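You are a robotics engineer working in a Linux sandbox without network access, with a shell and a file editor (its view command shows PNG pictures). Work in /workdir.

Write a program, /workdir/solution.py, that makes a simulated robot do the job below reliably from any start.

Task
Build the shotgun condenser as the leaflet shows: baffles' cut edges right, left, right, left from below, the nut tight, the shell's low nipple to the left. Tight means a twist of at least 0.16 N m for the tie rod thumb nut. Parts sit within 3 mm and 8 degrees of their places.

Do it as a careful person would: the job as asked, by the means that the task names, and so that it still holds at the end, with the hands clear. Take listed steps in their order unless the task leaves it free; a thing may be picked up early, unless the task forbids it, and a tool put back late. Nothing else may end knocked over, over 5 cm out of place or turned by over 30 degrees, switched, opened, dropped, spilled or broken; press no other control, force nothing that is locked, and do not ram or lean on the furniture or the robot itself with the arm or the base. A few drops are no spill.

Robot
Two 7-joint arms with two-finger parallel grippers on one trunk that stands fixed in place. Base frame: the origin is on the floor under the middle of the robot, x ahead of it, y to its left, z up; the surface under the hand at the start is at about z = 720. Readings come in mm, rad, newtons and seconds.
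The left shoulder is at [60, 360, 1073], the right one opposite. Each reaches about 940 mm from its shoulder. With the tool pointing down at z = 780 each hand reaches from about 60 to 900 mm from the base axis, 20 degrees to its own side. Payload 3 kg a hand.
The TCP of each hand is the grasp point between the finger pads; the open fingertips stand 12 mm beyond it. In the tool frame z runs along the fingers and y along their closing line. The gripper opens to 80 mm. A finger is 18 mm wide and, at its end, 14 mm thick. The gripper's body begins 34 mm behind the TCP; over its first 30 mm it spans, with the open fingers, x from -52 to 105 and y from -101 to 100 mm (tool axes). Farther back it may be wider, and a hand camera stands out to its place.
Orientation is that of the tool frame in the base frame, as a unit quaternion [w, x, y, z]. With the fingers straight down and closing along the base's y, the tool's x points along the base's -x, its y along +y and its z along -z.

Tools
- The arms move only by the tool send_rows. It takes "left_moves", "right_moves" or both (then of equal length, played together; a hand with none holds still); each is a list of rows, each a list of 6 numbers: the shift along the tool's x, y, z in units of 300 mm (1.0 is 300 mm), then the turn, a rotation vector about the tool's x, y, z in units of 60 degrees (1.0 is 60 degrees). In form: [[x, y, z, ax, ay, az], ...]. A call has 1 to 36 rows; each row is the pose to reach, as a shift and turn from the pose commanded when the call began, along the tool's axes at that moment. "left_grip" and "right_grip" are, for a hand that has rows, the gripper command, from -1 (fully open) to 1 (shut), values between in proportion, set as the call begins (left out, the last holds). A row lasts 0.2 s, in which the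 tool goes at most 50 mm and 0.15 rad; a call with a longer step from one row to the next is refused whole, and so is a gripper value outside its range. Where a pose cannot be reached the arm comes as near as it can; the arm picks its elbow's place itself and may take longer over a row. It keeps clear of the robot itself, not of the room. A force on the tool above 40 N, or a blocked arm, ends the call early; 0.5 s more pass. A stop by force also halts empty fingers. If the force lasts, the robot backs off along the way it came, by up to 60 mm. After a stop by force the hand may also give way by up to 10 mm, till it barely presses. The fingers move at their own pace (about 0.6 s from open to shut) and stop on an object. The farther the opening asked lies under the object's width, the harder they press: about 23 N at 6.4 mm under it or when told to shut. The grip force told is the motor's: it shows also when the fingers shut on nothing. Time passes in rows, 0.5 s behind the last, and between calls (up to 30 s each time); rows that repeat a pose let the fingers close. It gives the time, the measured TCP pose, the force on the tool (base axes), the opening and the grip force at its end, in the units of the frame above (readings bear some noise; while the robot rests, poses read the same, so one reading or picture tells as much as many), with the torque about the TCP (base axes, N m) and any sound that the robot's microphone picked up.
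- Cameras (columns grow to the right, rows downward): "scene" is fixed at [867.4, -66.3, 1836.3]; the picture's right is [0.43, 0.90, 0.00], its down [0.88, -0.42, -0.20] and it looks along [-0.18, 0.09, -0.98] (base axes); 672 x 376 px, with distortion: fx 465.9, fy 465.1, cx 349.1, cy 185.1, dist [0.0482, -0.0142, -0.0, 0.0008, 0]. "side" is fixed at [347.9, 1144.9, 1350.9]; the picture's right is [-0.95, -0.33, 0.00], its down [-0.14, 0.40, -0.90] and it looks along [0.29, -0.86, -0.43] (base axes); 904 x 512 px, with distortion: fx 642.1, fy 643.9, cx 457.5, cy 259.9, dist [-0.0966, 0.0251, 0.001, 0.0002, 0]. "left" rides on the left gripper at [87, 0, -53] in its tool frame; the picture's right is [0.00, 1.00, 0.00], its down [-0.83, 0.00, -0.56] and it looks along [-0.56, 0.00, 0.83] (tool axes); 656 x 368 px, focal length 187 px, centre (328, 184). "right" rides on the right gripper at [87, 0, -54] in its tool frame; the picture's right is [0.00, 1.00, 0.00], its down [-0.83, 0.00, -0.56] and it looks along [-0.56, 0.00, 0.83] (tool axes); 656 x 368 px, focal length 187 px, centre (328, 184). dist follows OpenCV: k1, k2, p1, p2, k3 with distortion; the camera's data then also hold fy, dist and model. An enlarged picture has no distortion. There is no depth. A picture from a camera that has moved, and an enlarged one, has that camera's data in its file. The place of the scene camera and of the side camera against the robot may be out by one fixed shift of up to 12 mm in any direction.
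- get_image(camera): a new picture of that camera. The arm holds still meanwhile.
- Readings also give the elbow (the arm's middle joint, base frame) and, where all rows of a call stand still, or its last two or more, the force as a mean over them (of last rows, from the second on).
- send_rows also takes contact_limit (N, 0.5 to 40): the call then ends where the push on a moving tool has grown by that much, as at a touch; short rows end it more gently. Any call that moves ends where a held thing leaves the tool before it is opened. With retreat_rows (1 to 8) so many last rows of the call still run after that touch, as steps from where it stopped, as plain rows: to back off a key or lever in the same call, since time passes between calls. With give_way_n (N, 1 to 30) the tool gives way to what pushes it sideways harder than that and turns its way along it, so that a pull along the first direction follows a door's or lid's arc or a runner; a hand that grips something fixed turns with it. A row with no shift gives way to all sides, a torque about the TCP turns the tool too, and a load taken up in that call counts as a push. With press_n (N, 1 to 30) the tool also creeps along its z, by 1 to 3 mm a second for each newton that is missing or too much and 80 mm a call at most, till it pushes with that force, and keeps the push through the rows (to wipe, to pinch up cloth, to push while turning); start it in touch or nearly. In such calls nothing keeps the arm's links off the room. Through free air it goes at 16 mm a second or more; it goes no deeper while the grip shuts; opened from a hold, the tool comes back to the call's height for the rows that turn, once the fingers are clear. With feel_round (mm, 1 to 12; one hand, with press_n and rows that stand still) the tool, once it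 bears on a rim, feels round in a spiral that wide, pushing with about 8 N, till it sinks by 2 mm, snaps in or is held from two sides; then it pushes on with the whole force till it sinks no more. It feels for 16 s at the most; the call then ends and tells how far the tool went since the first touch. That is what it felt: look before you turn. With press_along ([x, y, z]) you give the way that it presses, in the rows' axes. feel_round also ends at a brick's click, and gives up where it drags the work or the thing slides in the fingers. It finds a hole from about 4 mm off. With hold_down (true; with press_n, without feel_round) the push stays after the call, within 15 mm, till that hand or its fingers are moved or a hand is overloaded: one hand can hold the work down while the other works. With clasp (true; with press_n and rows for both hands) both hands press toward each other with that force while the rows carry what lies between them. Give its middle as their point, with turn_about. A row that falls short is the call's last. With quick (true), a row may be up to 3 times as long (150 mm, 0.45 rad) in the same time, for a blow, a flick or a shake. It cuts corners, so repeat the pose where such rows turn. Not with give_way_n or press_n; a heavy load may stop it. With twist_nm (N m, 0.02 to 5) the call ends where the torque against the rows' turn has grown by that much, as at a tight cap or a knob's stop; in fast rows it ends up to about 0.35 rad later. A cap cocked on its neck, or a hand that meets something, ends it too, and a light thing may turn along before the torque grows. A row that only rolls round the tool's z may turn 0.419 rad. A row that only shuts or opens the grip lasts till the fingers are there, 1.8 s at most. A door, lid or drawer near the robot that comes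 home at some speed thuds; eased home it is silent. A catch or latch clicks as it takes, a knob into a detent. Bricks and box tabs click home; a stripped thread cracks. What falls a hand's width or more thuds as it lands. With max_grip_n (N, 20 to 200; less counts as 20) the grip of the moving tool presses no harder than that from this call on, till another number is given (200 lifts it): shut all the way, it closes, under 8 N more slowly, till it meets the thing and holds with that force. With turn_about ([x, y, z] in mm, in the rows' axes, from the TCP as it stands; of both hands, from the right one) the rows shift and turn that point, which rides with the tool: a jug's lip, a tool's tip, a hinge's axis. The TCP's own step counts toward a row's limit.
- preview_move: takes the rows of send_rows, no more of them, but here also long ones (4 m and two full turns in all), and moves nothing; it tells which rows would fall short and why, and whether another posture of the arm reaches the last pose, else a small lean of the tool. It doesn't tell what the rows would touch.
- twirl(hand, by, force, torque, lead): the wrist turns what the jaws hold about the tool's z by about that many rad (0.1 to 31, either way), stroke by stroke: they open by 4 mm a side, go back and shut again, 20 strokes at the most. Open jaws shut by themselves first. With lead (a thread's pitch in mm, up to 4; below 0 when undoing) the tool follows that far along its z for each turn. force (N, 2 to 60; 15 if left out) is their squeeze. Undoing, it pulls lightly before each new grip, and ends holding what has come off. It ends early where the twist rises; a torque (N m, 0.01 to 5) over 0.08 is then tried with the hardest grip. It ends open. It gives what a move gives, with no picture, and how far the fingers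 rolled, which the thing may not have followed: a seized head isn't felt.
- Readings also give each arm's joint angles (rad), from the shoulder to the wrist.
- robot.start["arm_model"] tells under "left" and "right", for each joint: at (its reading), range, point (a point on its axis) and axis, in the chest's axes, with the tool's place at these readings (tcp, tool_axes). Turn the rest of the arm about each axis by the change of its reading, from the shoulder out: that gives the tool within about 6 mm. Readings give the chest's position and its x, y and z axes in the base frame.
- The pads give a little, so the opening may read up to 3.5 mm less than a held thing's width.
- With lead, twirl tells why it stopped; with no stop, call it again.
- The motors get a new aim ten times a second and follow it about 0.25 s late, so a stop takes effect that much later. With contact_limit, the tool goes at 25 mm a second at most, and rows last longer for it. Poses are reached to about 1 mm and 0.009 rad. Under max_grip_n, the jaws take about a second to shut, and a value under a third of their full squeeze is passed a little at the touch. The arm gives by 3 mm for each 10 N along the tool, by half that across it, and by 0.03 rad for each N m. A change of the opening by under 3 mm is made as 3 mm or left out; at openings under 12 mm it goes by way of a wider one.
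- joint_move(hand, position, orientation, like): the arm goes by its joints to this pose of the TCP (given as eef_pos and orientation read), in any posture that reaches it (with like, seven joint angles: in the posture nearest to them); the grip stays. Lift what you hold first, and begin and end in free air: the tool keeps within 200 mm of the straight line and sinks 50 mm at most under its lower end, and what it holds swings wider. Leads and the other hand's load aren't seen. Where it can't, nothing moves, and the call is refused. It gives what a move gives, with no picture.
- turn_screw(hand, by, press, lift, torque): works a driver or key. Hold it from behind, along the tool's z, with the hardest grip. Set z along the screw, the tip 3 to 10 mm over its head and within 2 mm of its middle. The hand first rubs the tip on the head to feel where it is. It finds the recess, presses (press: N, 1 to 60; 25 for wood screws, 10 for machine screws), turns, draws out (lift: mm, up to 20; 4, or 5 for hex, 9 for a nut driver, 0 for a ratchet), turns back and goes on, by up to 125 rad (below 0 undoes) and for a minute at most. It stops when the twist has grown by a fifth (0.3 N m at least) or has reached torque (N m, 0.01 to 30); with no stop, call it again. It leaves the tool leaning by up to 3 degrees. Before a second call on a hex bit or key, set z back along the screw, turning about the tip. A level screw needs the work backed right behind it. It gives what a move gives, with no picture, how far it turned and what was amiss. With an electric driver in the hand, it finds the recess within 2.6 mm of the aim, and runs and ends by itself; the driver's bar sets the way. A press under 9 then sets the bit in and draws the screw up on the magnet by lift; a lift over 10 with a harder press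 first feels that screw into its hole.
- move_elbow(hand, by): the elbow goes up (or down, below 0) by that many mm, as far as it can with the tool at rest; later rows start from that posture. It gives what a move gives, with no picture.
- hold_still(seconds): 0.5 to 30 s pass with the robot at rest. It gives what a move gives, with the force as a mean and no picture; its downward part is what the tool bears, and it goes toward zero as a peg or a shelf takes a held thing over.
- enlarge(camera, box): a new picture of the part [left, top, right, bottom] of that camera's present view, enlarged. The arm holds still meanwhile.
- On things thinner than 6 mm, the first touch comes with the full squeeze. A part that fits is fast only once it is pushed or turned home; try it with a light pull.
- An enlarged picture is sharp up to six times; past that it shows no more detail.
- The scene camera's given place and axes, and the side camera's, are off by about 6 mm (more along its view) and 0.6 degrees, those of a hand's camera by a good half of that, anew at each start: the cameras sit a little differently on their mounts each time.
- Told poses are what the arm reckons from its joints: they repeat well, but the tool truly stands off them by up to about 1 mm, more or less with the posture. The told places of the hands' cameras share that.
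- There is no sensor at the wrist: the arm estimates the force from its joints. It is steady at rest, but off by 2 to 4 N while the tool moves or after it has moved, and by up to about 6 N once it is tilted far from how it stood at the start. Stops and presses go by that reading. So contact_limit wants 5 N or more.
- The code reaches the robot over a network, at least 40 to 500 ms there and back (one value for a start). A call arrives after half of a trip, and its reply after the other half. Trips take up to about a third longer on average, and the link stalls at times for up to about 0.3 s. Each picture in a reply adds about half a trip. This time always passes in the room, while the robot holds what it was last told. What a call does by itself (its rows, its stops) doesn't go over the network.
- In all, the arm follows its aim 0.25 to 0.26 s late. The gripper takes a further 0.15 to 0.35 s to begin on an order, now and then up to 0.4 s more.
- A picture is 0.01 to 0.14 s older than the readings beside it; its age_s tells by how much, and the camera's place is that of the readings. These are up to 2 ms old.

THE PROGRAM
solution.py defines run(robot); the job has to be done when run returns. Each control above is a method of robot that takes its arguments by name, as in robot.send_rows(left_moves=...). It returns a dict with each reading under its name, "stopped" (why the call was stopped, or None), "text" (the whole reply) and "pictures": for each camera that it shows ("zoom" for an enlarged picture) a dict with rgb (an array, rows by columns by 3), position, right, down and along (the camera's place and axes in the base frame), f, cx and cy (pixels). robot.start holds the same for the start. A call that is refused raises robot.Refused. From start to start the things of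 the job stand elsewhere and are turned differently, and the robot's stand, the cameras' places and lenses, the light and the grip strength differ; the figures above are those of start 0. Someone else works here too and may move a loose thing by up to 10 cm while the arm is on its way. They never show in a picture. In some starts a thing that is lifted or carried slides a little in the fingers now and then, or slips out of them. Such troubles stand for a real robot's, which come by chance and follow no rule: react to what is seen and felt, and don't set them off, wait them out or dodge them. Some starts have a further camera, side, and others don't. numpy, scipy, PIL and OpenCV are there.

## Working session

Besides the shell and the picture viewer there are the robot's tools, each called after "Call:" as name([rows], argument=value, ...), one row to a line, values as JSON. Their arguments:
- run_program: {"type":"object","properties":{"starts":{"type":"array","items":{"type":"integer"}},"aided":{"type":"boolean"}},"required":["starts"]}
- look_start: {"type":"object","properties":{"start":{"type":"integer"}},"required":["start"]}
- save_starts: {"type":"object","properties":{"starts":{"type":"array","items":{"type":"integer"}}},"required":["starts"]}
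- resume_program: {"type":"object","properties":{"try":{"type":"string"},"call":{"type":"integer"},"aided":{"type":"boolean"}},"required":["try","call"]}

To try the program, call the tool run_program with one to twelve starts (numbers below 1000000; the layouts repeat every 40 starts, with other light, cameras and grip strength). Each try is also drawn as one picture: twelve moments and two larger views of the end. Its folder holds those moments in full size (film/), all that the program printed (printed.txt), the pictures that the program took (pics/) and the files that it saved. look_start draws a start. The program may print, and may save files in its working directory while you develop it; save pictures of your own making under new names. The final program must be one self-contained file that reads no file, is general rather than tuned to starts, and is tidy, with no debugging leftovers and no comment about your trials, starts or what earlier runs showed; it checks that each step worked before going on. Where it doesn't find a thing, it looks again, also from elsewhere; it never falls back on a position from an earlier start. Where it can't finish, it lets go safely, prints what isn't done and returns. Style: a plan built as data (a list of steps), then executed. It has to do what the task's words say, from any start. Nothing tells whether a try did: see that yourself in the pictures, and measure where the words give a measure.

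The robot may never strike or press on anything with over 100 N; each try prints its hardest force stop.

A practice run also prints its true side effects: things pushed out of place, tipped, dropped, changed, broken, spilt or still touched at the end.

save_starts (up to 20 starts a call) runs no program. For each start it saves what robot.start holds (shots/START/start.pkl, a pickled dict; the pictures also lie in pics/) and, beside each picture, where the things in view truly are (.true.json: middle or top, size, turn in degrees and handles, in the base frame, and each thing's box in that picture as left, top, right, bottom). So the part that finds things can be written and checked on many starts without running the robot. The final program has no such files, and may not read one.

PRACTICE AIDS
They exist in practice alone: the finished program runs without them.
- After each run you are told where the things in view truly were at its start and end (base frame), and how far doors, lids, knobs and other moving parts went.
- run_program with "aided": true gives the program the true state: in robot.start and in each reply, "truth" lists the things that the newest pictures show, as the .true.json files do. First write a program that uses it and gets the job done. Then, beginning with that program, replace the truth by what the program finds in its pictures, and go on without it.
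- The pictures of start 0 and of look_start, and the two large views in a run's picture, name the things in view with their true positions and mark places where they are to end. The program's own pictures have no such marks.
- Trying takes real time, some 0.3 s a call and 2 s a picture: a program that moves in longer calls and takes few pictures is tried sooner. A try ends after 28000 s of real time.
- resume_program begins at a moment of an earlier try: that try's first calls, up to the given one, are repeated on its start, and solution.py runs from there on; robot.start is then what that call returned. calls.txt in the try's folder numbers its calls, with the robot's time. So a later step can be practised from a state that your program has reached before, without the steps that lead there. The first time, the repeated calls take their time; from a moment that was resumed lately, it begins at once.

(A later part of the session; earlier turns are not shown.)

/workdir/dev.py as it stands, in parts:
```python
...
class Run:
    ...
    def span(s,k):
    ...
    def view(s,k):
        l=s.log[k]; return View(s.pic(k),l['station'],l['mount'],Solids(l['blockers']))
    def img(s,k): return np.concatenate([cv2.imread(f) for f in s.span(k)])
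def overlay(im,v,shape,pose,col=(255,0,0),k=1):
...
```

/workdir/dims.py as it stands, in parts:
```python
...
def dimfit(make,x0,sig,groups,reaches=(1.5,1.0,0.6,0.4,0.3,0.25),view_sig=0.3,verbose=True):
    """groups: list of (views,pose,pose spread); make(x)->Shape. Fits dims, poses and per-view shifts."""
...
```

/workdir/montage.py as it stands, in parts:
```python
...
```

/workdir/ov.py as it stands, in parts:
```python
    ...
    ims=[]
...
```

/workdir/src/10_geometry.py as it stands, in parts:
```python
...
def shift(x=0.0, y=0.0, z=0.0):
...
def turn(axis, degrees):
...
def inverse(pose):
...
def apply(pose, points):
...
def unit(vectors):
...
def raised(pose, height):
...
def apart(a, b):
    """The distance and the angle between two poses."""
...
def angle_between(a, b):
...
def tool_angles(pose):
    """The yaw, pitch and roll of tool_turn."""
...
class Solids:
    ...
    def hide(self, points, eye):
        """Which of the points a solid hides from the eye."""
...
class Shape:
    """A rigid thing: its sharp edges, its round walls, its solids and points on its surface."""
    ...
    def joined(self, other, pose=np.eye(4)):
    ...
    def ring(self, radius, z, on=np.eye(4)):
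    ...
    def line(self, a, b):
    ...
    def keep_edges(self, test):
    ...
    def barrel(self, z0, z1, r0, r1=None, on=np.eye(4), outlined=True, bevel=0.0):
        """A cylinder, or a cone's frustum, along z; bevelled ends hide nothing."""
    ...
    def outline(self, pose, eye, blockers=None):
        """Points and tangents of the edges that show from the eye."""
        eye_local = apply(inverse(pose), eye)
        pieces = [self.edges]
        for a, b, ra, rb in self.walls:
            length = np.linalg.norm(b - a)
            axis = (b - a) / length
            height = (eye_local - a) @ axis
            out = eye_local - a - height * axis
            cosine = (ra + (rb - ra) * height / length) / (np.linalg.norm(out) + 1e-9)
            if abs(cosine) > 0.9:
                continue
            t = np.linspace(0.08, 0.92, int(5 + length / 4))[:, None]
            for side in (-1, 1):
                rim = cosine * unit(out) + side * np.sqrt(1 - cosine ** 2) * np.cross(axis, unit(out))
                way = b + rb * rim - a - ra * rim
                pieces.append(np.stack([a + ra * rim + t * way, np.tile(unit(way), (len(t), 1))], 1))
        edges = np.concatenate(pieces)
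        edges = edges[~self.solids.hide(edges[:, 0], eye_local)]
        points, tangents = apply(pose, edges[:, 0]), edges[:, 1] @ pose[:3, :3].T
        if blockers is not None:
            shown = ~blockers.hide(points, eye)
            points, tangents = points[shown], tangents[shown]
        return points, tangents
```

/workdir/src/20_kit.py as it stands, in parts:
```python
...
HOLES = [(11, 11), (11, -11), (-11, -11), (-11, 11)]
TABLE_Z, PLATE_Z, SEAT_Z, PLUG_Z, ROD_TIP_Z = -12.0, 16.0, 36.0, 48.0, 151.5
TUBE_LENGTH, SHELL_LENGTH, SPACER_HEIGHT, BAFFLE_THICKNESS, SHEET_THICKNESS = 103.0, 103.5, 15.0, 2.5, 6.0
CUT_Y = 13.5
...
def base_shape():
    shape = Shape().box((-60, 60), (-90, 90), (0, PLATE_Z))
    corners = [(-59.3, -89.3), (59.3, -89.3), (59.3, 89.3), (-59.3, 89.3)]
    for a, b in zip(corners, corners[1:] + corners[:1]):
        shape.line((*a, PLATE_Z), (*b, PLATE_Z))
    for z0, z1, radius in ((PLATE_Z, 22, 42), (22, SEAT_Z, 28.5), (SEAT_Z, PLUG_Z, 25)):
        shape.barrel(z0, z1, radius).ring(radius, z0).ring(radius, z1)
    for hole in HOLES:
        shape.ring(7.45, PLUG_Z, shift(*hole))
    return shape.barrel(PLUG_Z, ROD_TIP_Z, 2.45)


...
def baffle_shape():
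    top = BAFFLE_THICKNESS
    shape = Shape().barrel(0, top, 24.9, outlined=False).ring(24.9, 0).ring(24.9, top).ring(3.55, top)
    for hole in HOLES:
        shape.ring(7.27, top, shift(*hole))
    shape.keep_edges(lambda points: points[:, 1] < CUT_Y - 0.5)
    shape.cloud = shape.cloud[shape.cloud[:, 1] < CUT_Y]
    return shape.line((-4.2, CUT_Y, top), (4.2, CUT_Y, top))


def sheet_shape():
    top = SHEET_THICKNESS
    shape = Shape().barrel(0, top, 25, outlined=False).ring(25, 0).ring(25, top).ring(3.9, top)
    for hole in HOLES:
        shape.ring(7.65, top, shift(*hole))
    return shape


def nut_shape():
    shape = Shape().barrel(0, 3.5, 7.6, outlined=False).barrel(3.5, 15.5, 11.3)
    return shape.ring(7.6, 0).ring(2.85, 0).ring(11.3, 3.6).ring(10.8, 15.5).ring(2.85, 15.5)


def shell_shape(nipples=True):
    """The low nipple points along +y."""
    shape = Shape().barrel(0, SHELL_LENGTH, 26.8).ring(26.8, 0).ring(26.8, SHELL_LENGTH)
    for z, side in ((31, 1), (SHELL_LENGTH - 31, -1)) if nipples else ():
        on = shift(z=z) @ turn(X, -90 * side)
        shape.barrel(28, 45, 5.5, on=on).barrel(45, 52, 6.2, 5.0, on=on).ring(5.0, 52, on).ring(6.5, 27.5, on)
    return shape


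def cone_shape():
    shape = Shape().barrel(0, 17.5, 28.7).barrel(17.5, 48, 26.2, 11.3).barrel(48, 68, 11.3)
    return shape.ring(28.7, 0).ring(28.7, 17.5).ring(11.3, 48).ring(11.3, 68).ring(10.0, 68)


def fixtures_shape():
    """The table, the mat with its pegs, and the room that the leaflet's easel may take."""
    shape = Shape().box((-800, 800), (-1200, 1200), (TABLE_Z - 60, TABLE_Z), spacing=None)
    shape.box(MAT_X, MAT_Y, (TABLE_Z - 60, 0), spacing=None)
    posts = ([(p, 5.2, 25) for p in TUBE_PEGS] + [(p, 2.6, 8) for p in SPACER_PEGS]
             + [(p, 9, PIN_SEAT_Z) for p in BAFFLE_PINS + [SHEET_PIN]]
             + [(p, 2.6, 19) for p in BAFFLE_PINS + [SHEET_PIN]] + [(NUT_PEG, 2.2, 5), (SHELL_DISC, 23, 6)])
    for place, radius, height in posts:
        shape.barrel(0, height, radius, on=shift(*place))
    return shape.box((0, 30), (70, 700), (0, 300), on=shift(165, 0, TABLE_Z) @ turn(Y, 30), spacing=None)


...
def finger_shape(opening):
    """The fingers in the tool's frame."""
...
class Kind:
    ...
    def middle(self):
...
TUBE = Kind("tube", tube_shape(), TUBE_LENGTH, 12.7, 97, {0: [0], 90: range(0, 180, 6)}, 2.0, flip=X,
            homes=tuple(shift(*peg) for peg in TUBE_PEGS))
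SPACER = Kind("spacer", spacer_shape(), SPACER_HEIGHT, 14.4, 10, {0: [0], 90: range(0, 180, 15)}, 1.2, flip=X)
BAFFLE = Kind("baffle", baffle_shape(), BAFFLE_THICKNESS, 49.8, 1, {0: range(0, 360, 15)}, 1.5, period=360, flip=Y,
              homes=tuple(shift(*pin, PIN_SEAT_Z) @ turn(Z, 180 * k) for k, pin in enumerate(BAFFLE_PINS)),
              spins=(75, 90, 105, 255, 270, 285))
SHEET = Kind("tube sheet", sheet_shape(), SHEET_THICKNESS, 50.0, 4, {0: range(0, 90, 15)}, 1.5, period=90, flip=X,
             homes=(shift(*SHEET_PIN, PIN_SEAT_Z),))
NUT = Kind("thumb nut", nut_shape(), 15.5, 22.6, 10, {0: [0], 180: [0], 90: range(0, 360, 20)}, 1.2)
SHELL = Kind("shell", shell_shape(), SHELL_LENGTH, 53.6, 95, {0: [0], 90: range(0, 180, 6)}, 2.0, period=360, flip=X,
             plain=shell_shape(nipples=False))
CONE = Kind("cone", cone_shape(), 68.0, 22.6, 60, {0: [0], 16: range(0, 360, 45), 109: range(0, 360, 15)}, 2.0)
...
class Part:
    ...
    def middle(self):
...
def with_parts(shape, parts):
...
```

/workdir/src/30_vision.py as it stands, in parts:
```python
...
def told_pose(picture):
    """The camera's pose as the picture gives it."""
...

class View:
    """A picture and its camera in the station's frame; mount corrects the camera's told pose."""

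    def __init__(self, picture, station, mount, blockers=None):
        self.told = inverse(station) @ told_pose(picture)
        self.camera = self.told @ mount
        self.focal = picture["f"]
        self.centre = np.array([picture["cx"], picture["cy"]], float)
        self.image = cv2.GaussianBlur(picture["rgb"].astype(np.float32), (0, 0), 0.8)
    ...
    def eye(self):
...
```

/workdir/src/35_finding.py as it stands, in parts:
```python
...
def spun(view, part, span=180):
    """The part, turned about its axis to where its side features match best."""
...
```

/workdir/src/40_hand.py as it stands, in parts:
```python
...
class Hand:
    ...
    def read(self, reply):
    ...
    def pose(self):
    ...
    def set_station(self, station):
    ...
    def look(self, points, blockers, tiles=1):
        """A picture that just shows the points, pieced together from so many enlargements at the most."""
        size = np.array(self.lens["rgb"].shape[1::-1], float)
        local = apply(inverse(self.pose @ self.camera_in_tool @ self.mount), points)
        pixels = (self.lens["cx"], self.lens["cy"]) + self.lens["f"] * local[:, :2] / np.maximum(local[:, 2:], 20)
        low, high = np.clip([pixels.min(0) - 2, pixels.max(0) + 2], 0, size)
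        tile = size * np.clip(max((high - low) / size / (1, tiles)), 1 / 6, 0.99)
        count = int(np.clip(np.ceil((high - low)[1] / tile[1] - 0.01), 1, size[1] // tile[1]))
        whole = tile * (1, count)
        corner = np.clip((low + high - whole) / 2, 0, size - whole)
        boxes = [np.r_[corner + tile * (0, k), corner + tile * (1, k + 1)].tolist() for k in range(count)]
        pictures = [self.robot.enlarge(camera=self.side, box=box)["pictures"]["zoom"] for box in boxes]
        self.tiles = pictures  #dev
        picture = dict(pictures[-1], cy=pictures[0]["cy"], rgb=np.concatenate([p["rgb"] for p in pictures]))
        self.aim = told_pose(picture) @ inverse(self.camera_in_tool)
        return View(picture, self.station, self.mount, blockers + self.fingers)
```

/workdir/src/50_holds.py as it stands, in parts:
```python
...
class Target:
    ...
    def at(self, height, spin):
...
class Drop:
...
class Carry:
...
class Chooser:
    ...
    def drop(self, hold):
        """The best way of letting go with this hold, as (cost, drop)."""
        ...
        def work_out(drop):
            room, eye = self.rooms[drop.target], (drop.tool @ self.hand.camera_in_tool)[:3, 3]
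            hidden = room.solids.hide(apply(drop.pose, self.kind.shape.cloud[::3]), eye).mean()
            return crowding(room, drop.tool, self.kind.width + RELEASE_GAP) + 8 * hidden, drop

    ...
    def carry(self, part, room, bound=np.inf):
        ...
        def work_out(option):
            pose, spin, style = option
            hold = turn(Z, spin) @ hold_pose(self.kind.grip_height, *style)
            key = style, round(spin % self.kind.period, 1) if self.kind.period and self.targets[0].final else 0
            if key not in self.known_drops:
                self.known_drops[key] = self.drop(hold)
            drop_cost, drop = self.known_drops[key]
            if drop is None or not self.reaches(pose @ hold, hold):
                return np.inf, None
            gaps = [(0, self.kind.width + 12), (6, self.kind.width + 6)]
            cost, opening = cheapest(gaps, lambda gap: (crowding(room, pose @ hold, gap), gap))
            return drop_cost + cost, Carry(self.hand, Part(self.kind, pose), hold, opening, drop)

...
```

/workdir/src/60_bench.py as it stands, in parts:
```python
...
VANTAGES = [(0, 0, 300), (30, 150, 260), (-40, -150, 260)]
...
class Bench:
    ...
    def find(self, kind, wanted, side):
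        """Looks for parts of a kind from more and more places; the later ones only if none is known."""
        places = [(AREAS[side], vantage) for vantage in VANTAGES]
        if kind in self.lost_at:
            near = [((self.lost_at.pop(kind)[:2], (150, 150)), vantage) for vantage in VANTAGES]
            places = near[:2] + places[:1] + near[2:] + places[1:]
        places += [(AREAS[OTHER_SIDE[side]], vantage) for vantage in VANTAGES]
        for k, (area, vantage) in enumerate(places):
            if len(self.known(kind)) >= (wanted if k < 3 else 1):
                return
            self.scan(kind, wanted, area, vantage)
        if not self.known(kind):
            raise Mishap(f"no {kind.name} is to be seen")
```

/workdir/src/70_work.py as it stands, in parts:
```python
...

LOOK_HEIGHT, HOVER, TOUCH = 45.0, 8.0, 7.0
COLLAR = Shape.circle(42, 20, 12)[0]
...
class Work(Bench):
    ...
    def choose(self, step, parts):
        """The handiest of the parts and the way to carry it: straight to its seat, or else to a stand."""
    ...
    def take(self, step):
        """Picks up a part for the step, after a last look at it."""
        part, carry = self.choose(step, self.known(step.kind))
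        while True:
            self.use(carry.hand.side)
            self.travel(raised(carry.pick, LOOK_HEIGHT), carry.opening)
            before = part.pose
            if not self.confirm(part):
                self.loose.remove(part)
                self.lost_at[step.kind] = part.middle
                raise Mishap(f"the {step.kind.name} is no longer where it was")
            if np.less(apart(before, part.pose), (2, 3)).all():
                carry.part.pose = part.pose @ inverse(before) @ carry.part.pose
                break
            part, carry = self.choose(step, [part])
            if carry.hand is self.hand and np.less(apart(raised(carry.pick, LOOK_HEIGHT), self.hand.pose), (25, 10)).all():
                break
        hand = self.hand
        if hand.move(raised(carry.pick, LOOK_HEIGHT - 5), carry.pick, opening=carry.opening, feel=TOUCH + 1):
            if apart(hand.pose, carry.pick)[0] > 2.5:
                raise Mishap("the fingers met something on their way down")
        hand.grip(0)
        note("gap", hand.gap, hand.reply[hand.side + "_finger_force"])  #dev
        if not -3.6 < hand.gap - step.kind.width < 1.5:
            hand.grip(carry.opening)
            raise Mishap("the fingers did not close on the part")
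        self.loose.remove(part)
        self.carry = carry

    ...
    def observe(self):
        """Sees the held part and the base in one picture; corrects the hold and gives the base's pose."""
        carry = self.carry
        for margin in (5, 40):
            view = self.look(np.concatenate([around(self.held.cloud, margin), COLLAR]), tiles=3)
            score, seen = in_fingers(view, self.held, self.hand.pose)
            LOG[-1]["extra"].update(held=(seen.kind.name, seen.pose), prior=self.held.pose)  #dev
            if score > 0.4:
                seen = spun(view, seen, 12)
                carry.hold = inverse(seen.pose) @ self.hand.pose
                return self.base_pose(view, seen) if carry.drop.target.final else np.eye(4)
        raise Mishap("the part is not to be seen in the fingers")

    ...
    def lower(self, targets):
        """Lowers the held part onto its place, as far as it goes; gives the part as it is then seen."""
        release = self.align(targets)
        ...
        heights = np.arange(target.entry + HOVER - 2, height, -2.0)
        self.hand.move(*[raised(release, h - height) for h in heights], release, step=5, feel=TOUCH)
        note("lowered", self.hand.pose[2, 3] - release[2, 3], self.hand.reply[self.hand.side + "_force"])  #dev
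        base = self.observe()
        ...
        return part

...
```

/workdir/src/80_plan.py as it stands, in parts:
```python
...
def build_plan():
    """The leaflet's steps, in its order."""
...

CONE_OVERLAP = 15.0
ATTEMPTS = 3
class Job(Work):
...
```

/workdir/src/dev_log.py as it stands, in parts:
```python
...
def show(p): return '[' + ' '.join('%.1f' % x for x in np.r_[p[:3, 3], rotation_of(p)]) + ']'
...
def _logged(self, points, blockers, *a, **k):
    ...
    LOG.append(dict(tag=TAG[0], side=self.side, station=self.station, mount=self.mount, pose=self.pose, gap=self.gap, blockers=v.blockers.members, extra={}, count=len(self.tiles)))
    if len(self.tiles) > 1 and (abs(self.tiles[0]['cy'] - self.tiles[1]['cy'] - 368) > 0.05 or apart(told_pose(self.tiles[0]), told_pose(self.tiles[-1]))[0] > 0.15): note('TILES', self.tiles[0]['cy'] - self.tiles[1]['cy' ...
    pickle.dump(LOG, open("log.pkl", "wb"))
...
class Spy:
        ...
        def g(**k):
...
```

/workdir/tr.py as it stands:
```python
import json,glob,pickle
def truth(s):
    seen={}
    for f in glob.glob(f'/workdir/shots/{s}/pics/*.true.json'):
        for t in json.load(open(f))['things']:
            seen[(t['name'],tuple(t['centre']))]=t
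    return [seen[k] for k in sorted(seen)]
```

View /workdir/v/a.png

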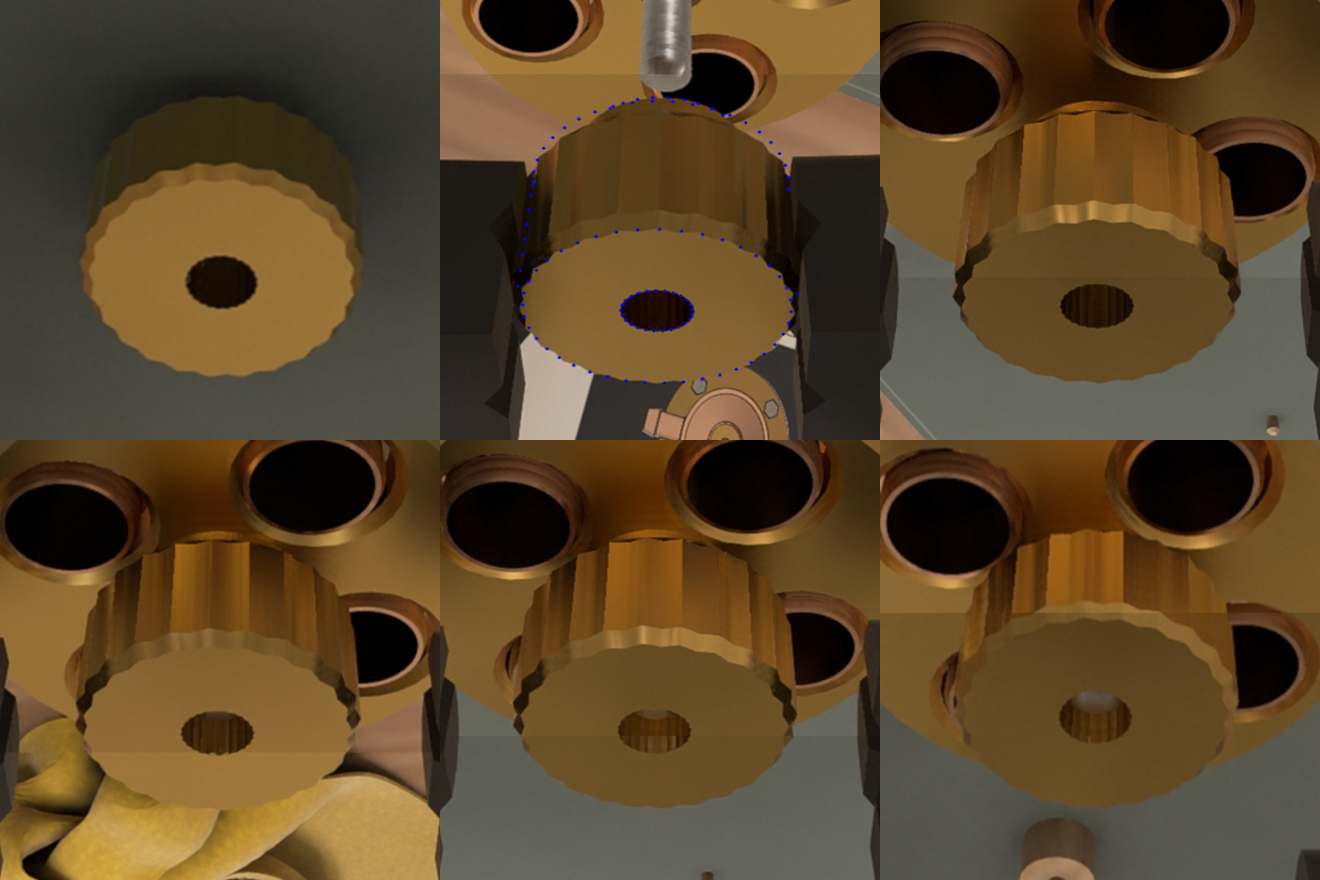

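```bash
cd /workdir && cat > t6.py <<'E'
from dims import *
R3,R2=Run('runs/011_start3'),Run('runs/011_start2')
def based(r,k,extra=()):
    """view with camera corrected by the base fit"""
    v=r.view(k); b=v.blockers
    if 'assembly' in r.log[k]['extra']: A=r.log[k]['extra']['assembly']
    else:
        return v
    v.camera=inverse(A)@v.camera; return v
def tags(r,t): return [k for k,l in enumerate(r.log) if l['tag']==t]
def nut(x):
    s=Shape().barrel(0,x[4],x[5],outlined=False).barrel(x[4],x[1],x[3],bevel=0.0)
    s.solids=Shape().barrel(0,x[4],x[5]).barrel(x[4],x[1]-0.8,x[3]).barrel(x[4],x[1],x[0]).solids
    return s.ring(x[5],0).ring(x[3],x[4]).ring(x[0],x[1]).ring(x[2],x[1])
print(tags(R3,'thumb nut'),tags(R2,'thumb nut'))
G=[]
for r in (R3,R2):
    T=tags(r,'thumb nut'); G.append(([r.view(T[0])],shift(*{R3:(-29,-379.5),R2:(-129,-345.5)}[r],0),(2,2,.2,0,0,0)))
    for k in T[-2:]: G.append(([based(r,k)],shift(0,0,139),(.2,.2,.2,0,0,0)))
    k=T[2]; G.append(([r.view(k)],r.log[k]['extra']['held'][1],(3,3,3,1,1,0)))
x,P=dimfit(nut,[10.6,15.5,2.85,11.2,3.6,7.6],[1]*6,G)
print([show(inverse(g[1])@p)[:3].tolist() for g,p in zip(G,P)])
def sheet(x):
    s=Shape().barrel(0,x[1],x[0],outlined=False).ring(x[0],0).ring(x[0],x[1]).ring(x[2],x[1])
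    for h in HOLES: s.ring(x[3],x[1],shift(*h))
    return s
G=[]
for r in (R3,R2):
    T=tags(r,'tube sheet')
    for k in T[-2:]: G.append(([based(r,k)],shift(0,0,133),(.2,.2,.2,.2,.2,2)))
x,P=dimfit(sheet,[25,6,3.9,7.65],[.5,.3,.5,.5],G); print([show(inverse(g[1])@p)[:3].tolist() for g,p in zip(G,P)])
def cone(x):
    s=Shape().barrel(0,x[1],x[0]).barrel(x[1],x[3],x[2],x[4]).barrel(x[3],x[5],x[4])
    return s.ring(x[0],0).ring(x[0],x[1]).ring(x[4],x[3]).ring(x[4],x[5]).ring(x[6],x[5])
T=tags(R3,'cone'); G=[([R3.view(T[0])],shift(159.2,-335.7,-12),(2,2,.3,0,0,0)),([based(R3,T[-1]),based(R3,T[-2])],shift(0,0,123),(.3,.3,2,.2,.2,0))]
x,P=dimfit(cone,[28.7,17.5,26.2,48,11.3,68,10],[1]*7,G); print([show(inverse(g[1])@p)[:3].tolist() for g,p in zip(G,P)])
E
python3 t6.py; python3 ov.py 3 "[131,133,134,135,139]" 5 0.6
```

```text
[120, 121, 122, 123, 124, 125, 126, 127, 128, 129, 130] [116, 117, 118, 119, 120, 121, 122, 123, 124]
dims [10.725, 14.915, 2.91, 11.705, 5.089, 7.523] sd [0.01, 0.04, 0.01, 0.02, 0.04, 0.04] q [0.83, 0.66, 0.65, 0.75, 0.86, 0.72, 0.68, 0.73]
[[0.4, 0.3, -0.1], [-0.1, 0.1, -0.2], [-0.0, 0.2, 0.0], [-2.0, 0.7, 1.8], [-1.1, -0.3, -0.1], [-0.1, -0.0, -0.0], [-0.1, -0.0, -0.0], [-1.6, -1.6, 1.7]]
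dims [24.847, 6.06, 3.933, 7.674] sd [0.01, 0.01, 0.01, 0.0] q [0.82, 0.9, 0.78, 0.87]
[[-0.1, 0.1, -0.1], [-0.1, 0.1, -0.2], [0.0, -0.1, -0.1], [0.1, -0.0, -0.2]]
dims [28.488, 17.868, 25.769, 47.909, 11.274, 68.135, 10.066] sd [0.06, 0.06, 0.06, 0.11, 0.03, 0.15, 0.02] q [0.83, 0.82]
[[-0.4, -0.0, -0.0], [-0.1, -0.1, 0.3]]
```

View /workdir/v/a.png

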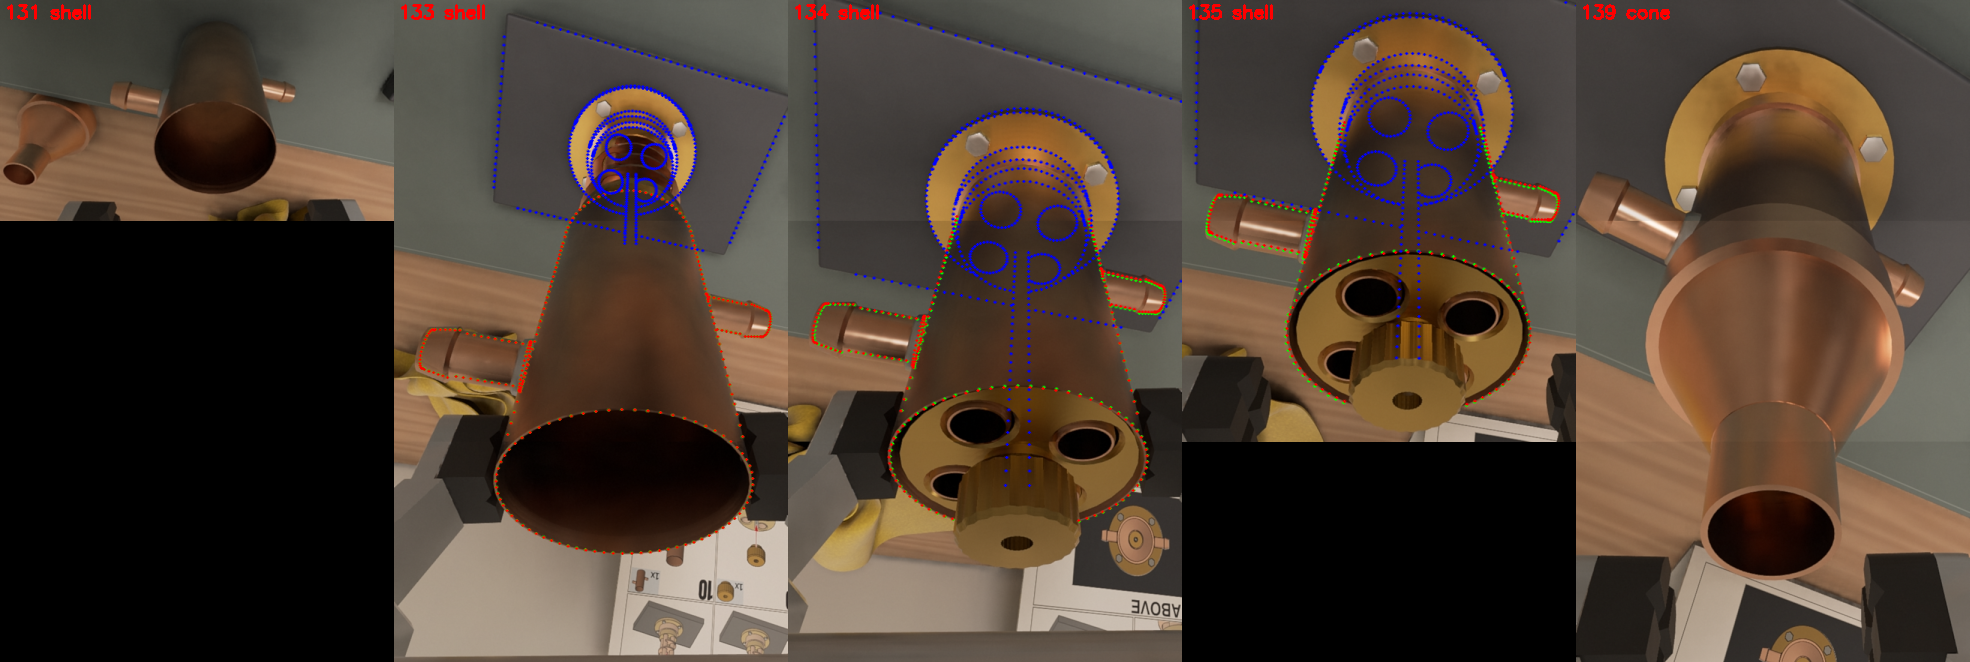

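```bash
cd /workdir && cat > t6.py <<'E'
from dims import *
R3,R2=Run('runs/011_start3'),Run('runs/011_start2')
def based(r,k):
    v=r.view(k)
    if 'assembly' in r.log[k]['extra']: v.camera=inverse(r.log[k]['extra']['assembly'])@v.camera
    return v
def tags(r,t): return [k for k,l in enumerate(r.log) if l['tag'].startswith(t)]
def rep(G,P): print([show(inverse(g[1])@p).tolist() for g,p in zip(G,P)])
def shell(x):
    s=Shape().barrel(0,x[1],x[0],bevel=.5).ring(x[0],0).ring(x[2],x[1])
    for z,side in((x[3],1),(x[4],-1)):
        on=shift(z=z)@turn(X,-90*side); s.barrel(28,45,x[5],on=on).barrel(x[9],x[6],x[7],x[8],on=on).ring(x[8],x[6],on).ring(x[7],x[9],on)
    return s
G=[([based(R3,134),based(R3,135)],shift(0,0,36),(.2,.2,.2,.1,.1,2)),([R3.view(131)],shift(65,-220,0),(1,1,.3,0,0,2)),([R2.view(125)],shift(65,-220,0),(1,1,.3,0,0,2))]
for r,k in((R3,133),(R2,127)): G.append(([r.view(k)],r.log[k]['extra']['held'][1],(1,1,1,.5,.5,4)))
x,P=dimfit(shell,[26.9,103.5,26.8,31,72.5,5.5,52,6.2,5,45],[.5,.4]+[1]*8,G); rep(G,P)
def baffle(x):
    s=Shape().barrel(0,x[1],x[0],outlined=False).ring(x[0],0).ring(x[0],x[1]).ring(x[2],x[1])
    for h in HOLES: s.ring(x[3],x[1],shift(*h))
    return s.keep_edges(lambda p:p[:,1]<13).line((-4,x[4],x[1]),(4,x[4],x[1]))
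G=[]
for r in(R3,R2):
    for n in '1234':
        k=tags(r,'baffle '+n)[-3]; G.append(([r.view(k)],r.log[k]['extra']['held'][1],(1,1,1,.5,.5,1)))
x,P=dimfit(baffle,[24.9,2.5,3.55,7.27,13.5],[.3]*5,G); print([show(inverse(g[1])@p)[:3].tolist() for g,p in zip(G,P)])
def base(x):
    s=Shape()
    for z0,z1,r in((16,x[3],x[0]),(x[3],36,x[1]),(36,48,x[2])): s.barrel(z0,z1,r).ring(r,z0).ring(r,z1)
    for h in HOLES: s.ring(x[4],48,shift(*h))
    return s.barrel(48,136,x[5])
G=[]
for r in(R3,R2):
    for k in tags(r,'tube 1')[1:4]:
        v=r.view(k); v.blockers=with_parts(finger_shape(12).joined(Shape()),[]).solids.at(r.log[k]['pose'])+TUBE.shape.solids.at(r.log[k]['extra']['held'][1]); G.append(([v],np.eye(4),(1,1,1,.05,.05,.3)))
x,P=dimfit(base,[42,28.5,25,22,7.45,2.45],[.3]*6,G); print([show(p)[:3].tolist() for p in P])
E
python3 t6.py
```

```text
dims [26.972, 102.736, 26.808, 29.104, 72.666, 6.377, 52.342, 7.242, 5.657, 45.268] sd [0.03, 0.11, 0.03, 0.08, 0.09, 0.01, 0.06, 0.02, 0.02, 0.05] q [0.73, 0.67, 0.71, 0.78, 0.77]
[[0.0, 0.1, 0.2, 0.1, 0.4, -0.1], [0.7, 0.1, -0.3, 0.0, -0.0, -0.0], [0.4, 0.1, -0.3, 0.0, -0.0, -0.1], [-0.1, -0.1, 0.7, 0.1, 0.1, -0.8], [0.3, 0.0, 0.6, -0.0, -0.0, 0.2]]
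dims [24.849, 2.549, 3.555, 7.291, 13.536] sd [0.01, 0.01, 0.01, 0.0, 0.02] q [0.7, 0.69, 0.68, 0.71, 0.73, 0.74, 0.73, 0.74]
[[0.0, -0.1, 0.0], [-0.0, 0.0, -0.0], [0.0, -0.1, -0.0], [-0.0, 0.1, -0.0], [0.0, -0.1, 0.0], [-0.0, 0.0, -0.0], [0.0, -0.0, -0.0], [-0.0, 0.1, -0.0]]
dims [42.079, 28.528, 25.061, 21.933, 7.447, 2.409] sd [0.02, 0.02, 0.01, 0.04, 0.01, 0.01] q [0.86, 0.86, 0.79, 0.88, 0.85, 0.82]
[[0.2, -0.8, -1.1], [0.3, -0.4, -0.6], [0.3, -0.7, -0.7], [0.4, -0.2, -0.6], [0.4, -0.5, -0.4], [0.1, -0.5, -0.4]]
```

```bash
cd /workdir && python3 - <<'E'
def sub(path, old, new, count=1):
    t=open(path).read(); assert old in t, (path, old[:60]); open(path,'w').write(t.replace(old,new,count))
g='src/10_geometry.py'
sub(g,'''            shown = ~blockers.hide(points, eye)
''','''            aside = 0.8 * unit(np.cross(Z, eye - points))
            shown = ~(blockers.hide(points + aside, eye) | blockers.hide(points - aside, eye))
''')
sub(g,'''        """Points and tangents of the edges that show from the eye."""''','''        """Points and tangents of the edges that show from the eye, well clear of the blockers' own."""''')
k='src/20_kit.py'
sub(k,'103.0, 103.5, 15.0','103.0, 103.1, 15.0')
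sub(k,'.barrel(0, top, 24.9, outlined=False).ring(24.9, 0).ring(24.9, top)','.barrel(0, top, 24.85, outlined=False).ring(24.85, 0).ring(24.85, top)')
sub(k,'.barrel(0, top, 25, outlined=False).ring(25, 0).ring(25, top)','.barrel(0, top, 24.85, outlined=False).ring(24.85, 0).ring(24.85, top)')
sub(k,'ROD_TIP_Z, 2.45)','ROD_TIP_Z, 2.42)')
t=open(k).read(); a=t.index('def nut_shape'); b=t.index('def fixtures_shape')
t=t[:a]+'''def nut_shape():
    shape = Shape().barrel(0, 5, 7.5, outlined=False).barrel(5, 14.2, 11.7).barrel(13, 15, 10.7, outlined=False)
    return shape.ring(7.5, 0).ring(2.9, 0).ring(11.7, 5.1).ring(10.72, 15).ring(2.9, 15)


def shell_shape(nipples=True):
    """The low nipple points along +y."""
    shape = Shape().barrel(0, SHELL_LENGTH, 27, bevel=0.3).ring(26.85, 0).ring(26.85, SHELL_LENGTH)
    for z, side in ((29.8, 1), (SHELL_LENGTH - 29.8, -1)) if nipples else ():
        on = shift(z=z) @ turn(X, -90 * side)
        shape.barrel(28, 45.3, 6.35, on=on).barrel(45.3, 52.3, 7.25, 5.65, on=on)
        shape.ring(7.25, 45.3, on).ring(5.65, 52.3, on)
    return shape


def cone_shape():
    shape = Shape().barrel(0, 17.9, 28.5).barrel(17.9, 48, 25.8, 11.3).barrel(48, 68.1, 11.3)
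    return shape.ring(28.5, 0).ring(28.5, 17.9).ring(11.3, 48).ring(11.3, 68.1).ring(10.07, 68.1)


'''+t[b:]
t=t.replace('nut_shape(), 15.5, 22.6, 10','nut_shape(), 15.0, 23.0, 10').replace('SHELL_LENGTH, 53.6, 95','SHELL_LENGTH, 54.4, 95').replace('BAFFLE_THICKNESS, 49.8, 1,','BAFFLE_THICKNESS, 49.7, 1,').replace('SHEET_THICKNESS, 50.0, 4','SHEET_THICKNESS, 49.7, 4')
open(k,'w').write(t)
h='src/40_hand.py'
sub(h,'rgb=np.concatenate([p["rgb"] for p in pictures]))','rgb=pieced([p["rgb"] for p in pictures]))')
sub('src/30_vision.py','class View:','''def pieced(tiles):
    """One picture of tiles that lie one above the other, their exposures evened out."""
    even = [tiles[0].astype(np.float32)]
    for tile in tiles[1:]:
        even.append(tile * np.median((even[-1][-2:].mean(0) + 1) / (tile[:2].mean(0) + 1), axis=0))
    whole = np.concatenate(even)
    return whole * np.mean(tiles) / whole.mean()


class View:''')
sub('dev.py',"def img(s,k): return np.concatenate([cv2.imread(f) for f in s.span(k)])","def img(s,k): return pieced([cv2.imread(f) for f in s.span(k)]).clip(0,255).astype(np.uint8)")
o='src/50_holds.py'
sub(o,'+ 8 * hidden, drop','+ 25 * hidden, drop')
sub(o,'''            return drop_cost + cost, Carry(''','''            drop = Drop(drop.target, drop.tool @ inverse(hold), hold)
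            return drop_cost + cost, Carry(''')
b='src/60_bench.py'
sub(b,'''            near = [((self.lost_at.pop(kind)[:2], (150, 150)), vantage) for vantage in VANTAGES]
''','''            area = self.lost_at.pop(kind)[:2], (150, 150)
            near = [(area, vantage) for vantage in VANTAGES]
''')
w='src/70_work.py'
sub(w,'''                seen = spun(view, seen, 12)
''','')
sub(w,'LOOK_HEIGHT, HOVER, TOUCH = 45.0, 8.0, 7.0','LOOK_HEIGHT, HOVER, TOUCH, PUSH = 45.0, 7.0, 8.0, 12.0')
sub(w,'feel=TOUCH + 1','feel=TOUCH')
sub(w,'step=5, feel=TOUCH)','step=5, feel=PUSH)')
sub('src/80_plan.py','CONE_OVERLAP = 15.0','CONE_OVERLAP = 15.8')
sub('src/dev_log.py',"(abs(self.tiles[0]['cy'] - self.tiles[1]['cy'] - 368) > 0.05 or apart(told_pose(self.tiles[0]), told_pose(self.tiles[-1]))[0] > 0.15)","apart(told_pose(self.tiles[0]), told_pose(self.tiles[-1]))[0] > 0.45")
E
cat t4.py | head -40; python3 - <<'E'
from tr import *
for s in (1,4,5,10,17,19,21,16):
    T=truth(s); b=[t for t in T if t['name']=='brass tube sheet'][0]['centre']; bx,by=b[0]+60,b[1]+190
    for t in T:
        if t['tilt']>3: print(s,(bx,by),t['name'],[t['centre'][0]-bx,t['centre'][1]-by,t['centre'][2]-732],t['size'],t['yaw'],t['tilt'],[k for k in t if k not in('name','centre','size','yaw','tilt','foot_top_z','box')])
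E
```

```text
from dev import *
class R: pass
rob=R(); rob.start=pickle.load(open('shots/1/start.pkl','rb'))
import itertools as it
def tubes(B,order,side='left'):
    h=Hand(rob,side); h.set_station(shift(*B,732)); loose=[Part(TUBE,p) for p in TUBE.homes]; built=[]; out=[]
    for hole in order:
        T=Target(shift(*hole,36),48,(34,39,42)); best=(np.inf,None,None); t=time.time()
        ch=Chooser(h,TUBE,[T],with_parts(GROUND,loose+built),151)
        for p in loose:
            c,k=ch.carry(p,with_parts(GROUND,[q for q in loose if q is not p]+built),best[0])
            if k: best=c,k,p
        c,k,p=best
        out.append((round(c),)+((tool_angles(k.drop.tool)[:2].round().astype(int).tolist(),k.drop.height) if k else ())+(round(time.time()-t,1),))
        loose.remove(p or loose[0]); built.append(Part(TUBE,T.seat))
    return out
for B in ((635,-45),(785,5),(735,-95),(735,-145)):
    for order in ([(11,11),(11,-11),(-11,-11),(-11,11)],[(11,11),(-11,-11),(11,-11),(-11,11)]):
        print(B,tubes(B,order))
1 (635.0, -45.0) brass spacer [25.0, 436.0, -5.0] [16.0, 16.0, 15.0] 177.0 90 []
1 (635.0, -45.0) condenser shell [238.0, -224.0, 15.0] [104.0, 54.0, 104.0] -88.0 90 []
4 (635.0, -45.0) brass spacer [-71.0, 429.0, -5.0] [16.0, 16.0, 15.0] 3.0 90 []
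4 (635.0, -45.0) condenser shell [209.0, -243.0, 15.0] [104.0, 54.0, 104.0] 87.0 90 []
5 (685.0, -95.0) condenser shell [232.0, -225.0, 15.0] [104.0, 54.0, 104.0] -72.0 90 []
10 (585.0, -95.0) condenser shell [231.0, -302.0, 15.0] [104.0, 54.0, 104.0] -95.0 90 []
17 (735.0, 55.0) brass spacer [75.0, 429.0, -5.0] [16.0, 16.0, 15.0] 0.0 90 []
19 (735.0, -95.0) brass spacer [-6.0, 441.0, -5.0] [16.0, 16.0, 15.0] -177.0 90 []
21 (735.0, -45.0) brass spacer [-90.0, 439.0, -5.0] [16.0, 16.0, 15.0] -180.0 90 []
16 (735.0, -95.0) inlet cone [153.0, -308.0, 29.0] [59.0, 59.0, 68.0] -93.0 16 []
```

```bash
cd /workdir && cat > t4.py <<'E'
from dev import *
import dev
from tr import truth
class R: pass
rob=R(); rob.start=pickle.load(open('shots/1/start.pkl','rb'))
dev.note=lambda *a:None
def job(B,upto):
    J=Job(rob,build_plan())
    for h in J.hands.values(): h.set_station(shift(*B,732))
    for s in J.to_do:
        if s.name==upto: return J,s
        if s.kind: J.built.append(Part(s.kind,s.target.seat))
def lying(kind,x,y,yaw,z=-12,tilt=90):
    p=turn(Z,yaw)@turn(X,tilt)@shift(*-kind.middle); p=raised(p,z-apply(p,kind.shape.cloud)[:,2].min()); return Part(kind,shift(x,y)@p)
def test(B,name,part,others=()):
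    J,s=job(B,name); J.loose=[part,*others]; t=time.time()
    try:
        p,c=J.choose(s,[part]); r=(c.hand.side,'pick',tool_angles(c.pick).round().tolist(),'hold',round(angle_between(c.hold[:3,2],-Z)),c.hold[:3,3].round().tolist(),'drop',tool_angles(c.drop.tool).round().tolist(),c.drop.pose[:3,3].round().tolist(),c.drop.target.final)
    except Mishap as m: r=(str(m),)
    print(B,name,part.middle.round().tolist(),*r,round(time.time()-t,1))
if __name__=='__main__':
    for B,x,y,yaw in(((635,-45),238,-224,92),((685,-95),232,-225,108),((585,-95),231,-302,85),((735,-95),235,-250,90),((785,5),235,-250,90)):
        test(B,'shell',lying(SHELL,x,y,yaw))
    for B,x,y in(((635,-45),25,436),((635,-45),-71,429),((735,55),75,429),((735,-95),-6,441),((785,5),75,429)):
        test(B,'spacer 5',lying(SPACER,x,y,0))
    for B in((635,-45),(785,5)):
        for yaw in(0,90): test(B,'tube 2',lying(TUBE,-100,200,yaw,0))
    test((735,-95),'cone',lying(CONE,153,-308,90,-12,16))
    test((735,-95),'cone',lying(CONE,-50,-308,90,0,109))
    test((635,-45),'baffle 2, cut edge left',lying(BAFFLE,-50,100,30,0,0))
    test((635,-45),'tube sheet',lying(SHEET,-100,-100,30,0,0))
    test((635,-45),'thumb nut',lying(NUT,-100,-100,30,0,90))
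    test((635,-45),'thumb nut',lying(NUT,-100,-100,30,0,180))
E
python3 t4.py
```

```text
(635, -45) shell [238.0, -224.0, 40.0] right pick [-178.0, -45.0, -0.0] hold 45 [-0.0, -3.0, 98.0] drop [45.0, 45.0, 0.0] [-125.0, 120.0, -2.0] False 1.8
(685, -95) shell [232.0, -225.0, 40.0] right pick [18.0, 35.0, -0.0] hold 55 [0.0, -3.0, 97.0] drop [-15.0, -55.0, 0.0] [-125.0, -120.0, -2.0] False 1.5
(585, -95) shell [231.0, -302.0, 40.0] right pick [175.0, -45.0, -0.0] hold 45 [-0.0, -3.0, 98.0] drop [45.0, 45.0, 0.0] [-125.0, 120.0, -2.0] False 1.7
(735, -95) shell [235.0, -250.0, 40.0] right pick [180.0, -45.0, -0.0] hold 45 [-0.0, -3.0, 98.0] drop [15.0, 45.0, 0.0] [-125.0, -120.0, -2.0] False 1.4
(785, 5) shell [235.0, -250.0, 40.0] no hold on a shell is to be had 0.0
(635, -45) spacer 5 [25.0, 436.0, -5.0] left pick [90.0, -45.0, -0.0] hold 45 [-0.0, -11.0, 13.0] drop [-0.0, 45.0, 0.0] [-0.0, -0.0, 144.0] True 2.0
(635, -45) spacer 5 [-71.0, 429.0, -5.0] left pick [90.0, -45.0, -0.0] hold 45 [-0.0, -11.0, 13.0] drop [-0.0, 45.0, 0.0] [-0.0, -0.0, 144.0] True 2.0
(735, 55) spacer 5 [75.0, 429.0, -5.0] left pick [-90.0, 20.0, -0.0] hold 70 [0.0, -9.0, 13.0] drop [-180.0, -70.0, 0.0] [0.0, 0.0, 140.0] True 1.6
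(735, -95) spacer 5 [-6.0, 441.0, -5.0] left pick [90.0, -45.0, -0.0] hold 45 [-0.0, -11.0, 13.0] drop [-0.0, 45.0, 0.0] [-0.0, -0.0, 146.0] True 1.9
(785, 5) spacer 5 [75.0, 429.0, -5.0] no hold on a spacer is to be had 9.8
(635, -45) tube 2 [-100.0, 200.0, 6.0] left pick [-90.0, -45.0, -0.0] hold 45 [0.0, 11.0, 100.0] drop [-30.0, 45.0, 0.0] [-125.0, 120.0, -2.0] False 17.8
(635, -45) tube 2 [-100.0, 200.0, 6.0] right pick [180.0, -45.0, -0.0] hold 45 [-0.0, -11.0, 100.0] drop [90.0, 45.0, 0.0] [11.0, -11.0, 34.0] True 11.3
(785, 5) tube 2 [-100.0, 200.0, 6.0] left pick [90.0, -45.0, -0.0] hold 45 [-0.0, -11.0, 100.0] drop [-30.0, 45.0, 0.0] [-125.0, 0.0, -2.0] False 14.5
(785, 5) tube 2 [-100.0, 200.0, 6.0] right pick [180.0, -45.0, -0.0] hold 45 [-0.0, -11.0, 100.0] drop [90.0, 45.0, 0.0] [11.0, -11.0, 34.0] True 7.4
(735, -95) cone [153.0, -308.0, 29.0] right pick [-0.0, 10.0, -0.0] hold 26 [0.0, 7.0, 61.0] drop [15.0, 26.0, 0.0] [0.0, 0.0, 121.0] True 0.7
(735, -95) cone [-50.0, -308.0, 22.0] no hold on a cone is to be had 0.0
(635, -45) baffle 2, cut edge left [-50.0, 100.0, 1.0] no hold on a baffle is to be had 69.9
(635, -45) tube sheet [-100.0, -100.0, 3.0] right pick [60.0, -0.0, 0.0] hold 0 [0.0, 0.0, 14.0] drop [30.0, -0.0, 0.0] [0.0, 0.0, 130.0] True 12.8
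(635, -45) thumb nut [-100.0, -100.0, 12.0] no hold on a thumb nut is to be had 16.6
(635, -45) thumb nut [-100.0, -100.0, 8.0] no hold on a thumb nut is to be had 0.0
```

```bash
cd /workdir && python3 - <<'E'
from tr import *
import numpy as np
for s in range(30):
    T=truth(s); b=[t for t in T if t['name']=='brass tube sheet'][0]['centre']; bx,by=b[0]+60,b[1]+190
    f=lambda t:'(%d,%d%s)'%(t['centre'][0]-bx,t['centre'][1]-by,'' if t['tilt']<3 else ' t%d'%t['tilt'])
    print(s,(int(bx),int(by)),'shell',*[f(t) for t in T if 'shell' in t['name']],'cone',*[f(t) for t in T if 'cone' in t['name']],'sp',*[f(t) for t in T if 'spacer' in t['name']])
E
```

```text
0 (685, -95) shell (95,-261) cone (-71,-351) sp (-94,73) (-50,434) (-14,176) (-4,432) (61,269)
1 (635, -45) shell (238,-224 t90) cone (-135,-305) sp (-106,350) (-78,192) (-72,114) (-8,332) (25,436 t90)
2 (585, 5) shell (65,-220) cone (-130,-269) sp (-113,409) (-104,251) (-91,197) (-10,177) (98,411)
3 (635, -95) shell (65,-220) cone (159,-336) sp (-142,215) (-142,399) (-124,255) (-98,108) (-80,162)
4 (635, -45) shell (209,-243 t90) cone (87,-375) sp (-141,385) (-92,-20) (-71,344) (-71,429 t90) (-39,177)
5 (685, -95) shell (232,-225 t90) cone (22,-400) sp (-131,207) (-85,188) (-41,173) (66,432) (81,391)
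6 (635, 5) shell (65,-220) cone (153,-228 t16) sp (-137,280) (-109,390) (-92,44) (-89,125) (45,444)
7 (635, -145) shell (174,-309) cone (153,-401 t15) sp (-90,440) (-80,214) (-75,176) (-65,407) (63,419)
8 (685, -45) shell (65,-220) cone (152,-271 t17) sp (-113,316) (-95,159) (-68,117) (-19,458) (84,414)
9 (585, 5) shell (124,-250) cone (8,-370) sp (-139,387) (-59,126) (-56,208) (-51,442) (29,334)
10 (585, -95) shell (231,-302 t90) cone (54,-402) sp (-134,454) (-98,-25) (-91,410) (-88,64) (-37,338)
11 (635, 5) shell (106,-271) cone (-124,-307) sp (-126,258) (-82,178) (-68,117) (72,438) (110,345)
12 (685, 5) shell (34,-261) cone (-52,-358) sp (-124,283) (-99,81) (-98,451) (-71,129) (45,386)
13 (685, 5) shell (65,-220) cone (114,-422 t20) sp (-126,318) (-100,84) (-88,289) (-72,177) (102,404)
14 (735, 55) shell (29,-257) cone (-61,-387) sp (-140,327) (-84,70) (-74,181) (24,436) (109,434)
15 (585, -45) shell (65,-220) cone (-35,-373) sp (-122,343) (-80,214) (-76,139) (-24,453) (71,441)
16 (735, -95) shell (65,-220) cone (153,-308 t16) sp (-118,394) (-107,261) (-104,139) (-84,66) (-78,431)
17 (735, 55) shell (65,-220) cone (-7,-360) sp (-102,214) (-55,440) (-48,151) (70,461) (75,429 t90)
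18 (585, -145) shell (124,-230) cone (-114,-266) sp (-138,449) (-80,468) (-60,123) (-55,156) (95,416)
19 (735, -95) shell (65,-220) cone (-9,-388) sp (-150,277) (-101,415) (-86,120) (-6,176) (-6,441 t90)
20 (685, 5) shell (91,-273) cone (-21,-387) sp (-144,337) (-87,97) (-86,397) (-80,214) (76,398)
21 (735, -45) shell (126,-256) cone (34,-369) sp (-118,236) (-90,439 t90) (-83,50) (-57,168) (18,447)
22 (635, 5) shell (65,-220) cone (166,-234) sp (-108,456) (-102,99) (-80,214) (-33,466) (80,463)
23 (785, 5) shell (16,-285) cone (-142,-295) sp (-144,440) (-108,214) (-102,76) (-101,397) (-96,119)
24 (685, -145) shell (81,-275) cone (-75,-278) sp (-131,260) (-130,305) (-104,87) (-81,38) (-7,462)
25 (635, -145) shell (171,-252) cone (-139,-271) sp (-114,335) (-102,83) (-49,143) (-23,331) (95,430)
26 (735, 55) shell (65,-220) cone (156,-371 t15) sp (-126,317) (-94,-28) (-58,167) (-42,444) (49,445)
27 (585, -95) shell (113,-259) cone (116,-444 t14) sp (-119,235) (-101,431) (-82,180) (-80,214) (5,440)
28 (685, -95) shell (65,-220) cone (89,-397) sp (-80,214) (-64,136) (-56,360) (-47,407) (100,433)
29 (585, 5) shell (111,-246) cone (-12,-279) sp (-102,-44) (-71,320) (-64,468) (-20,174) (53,413)
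```

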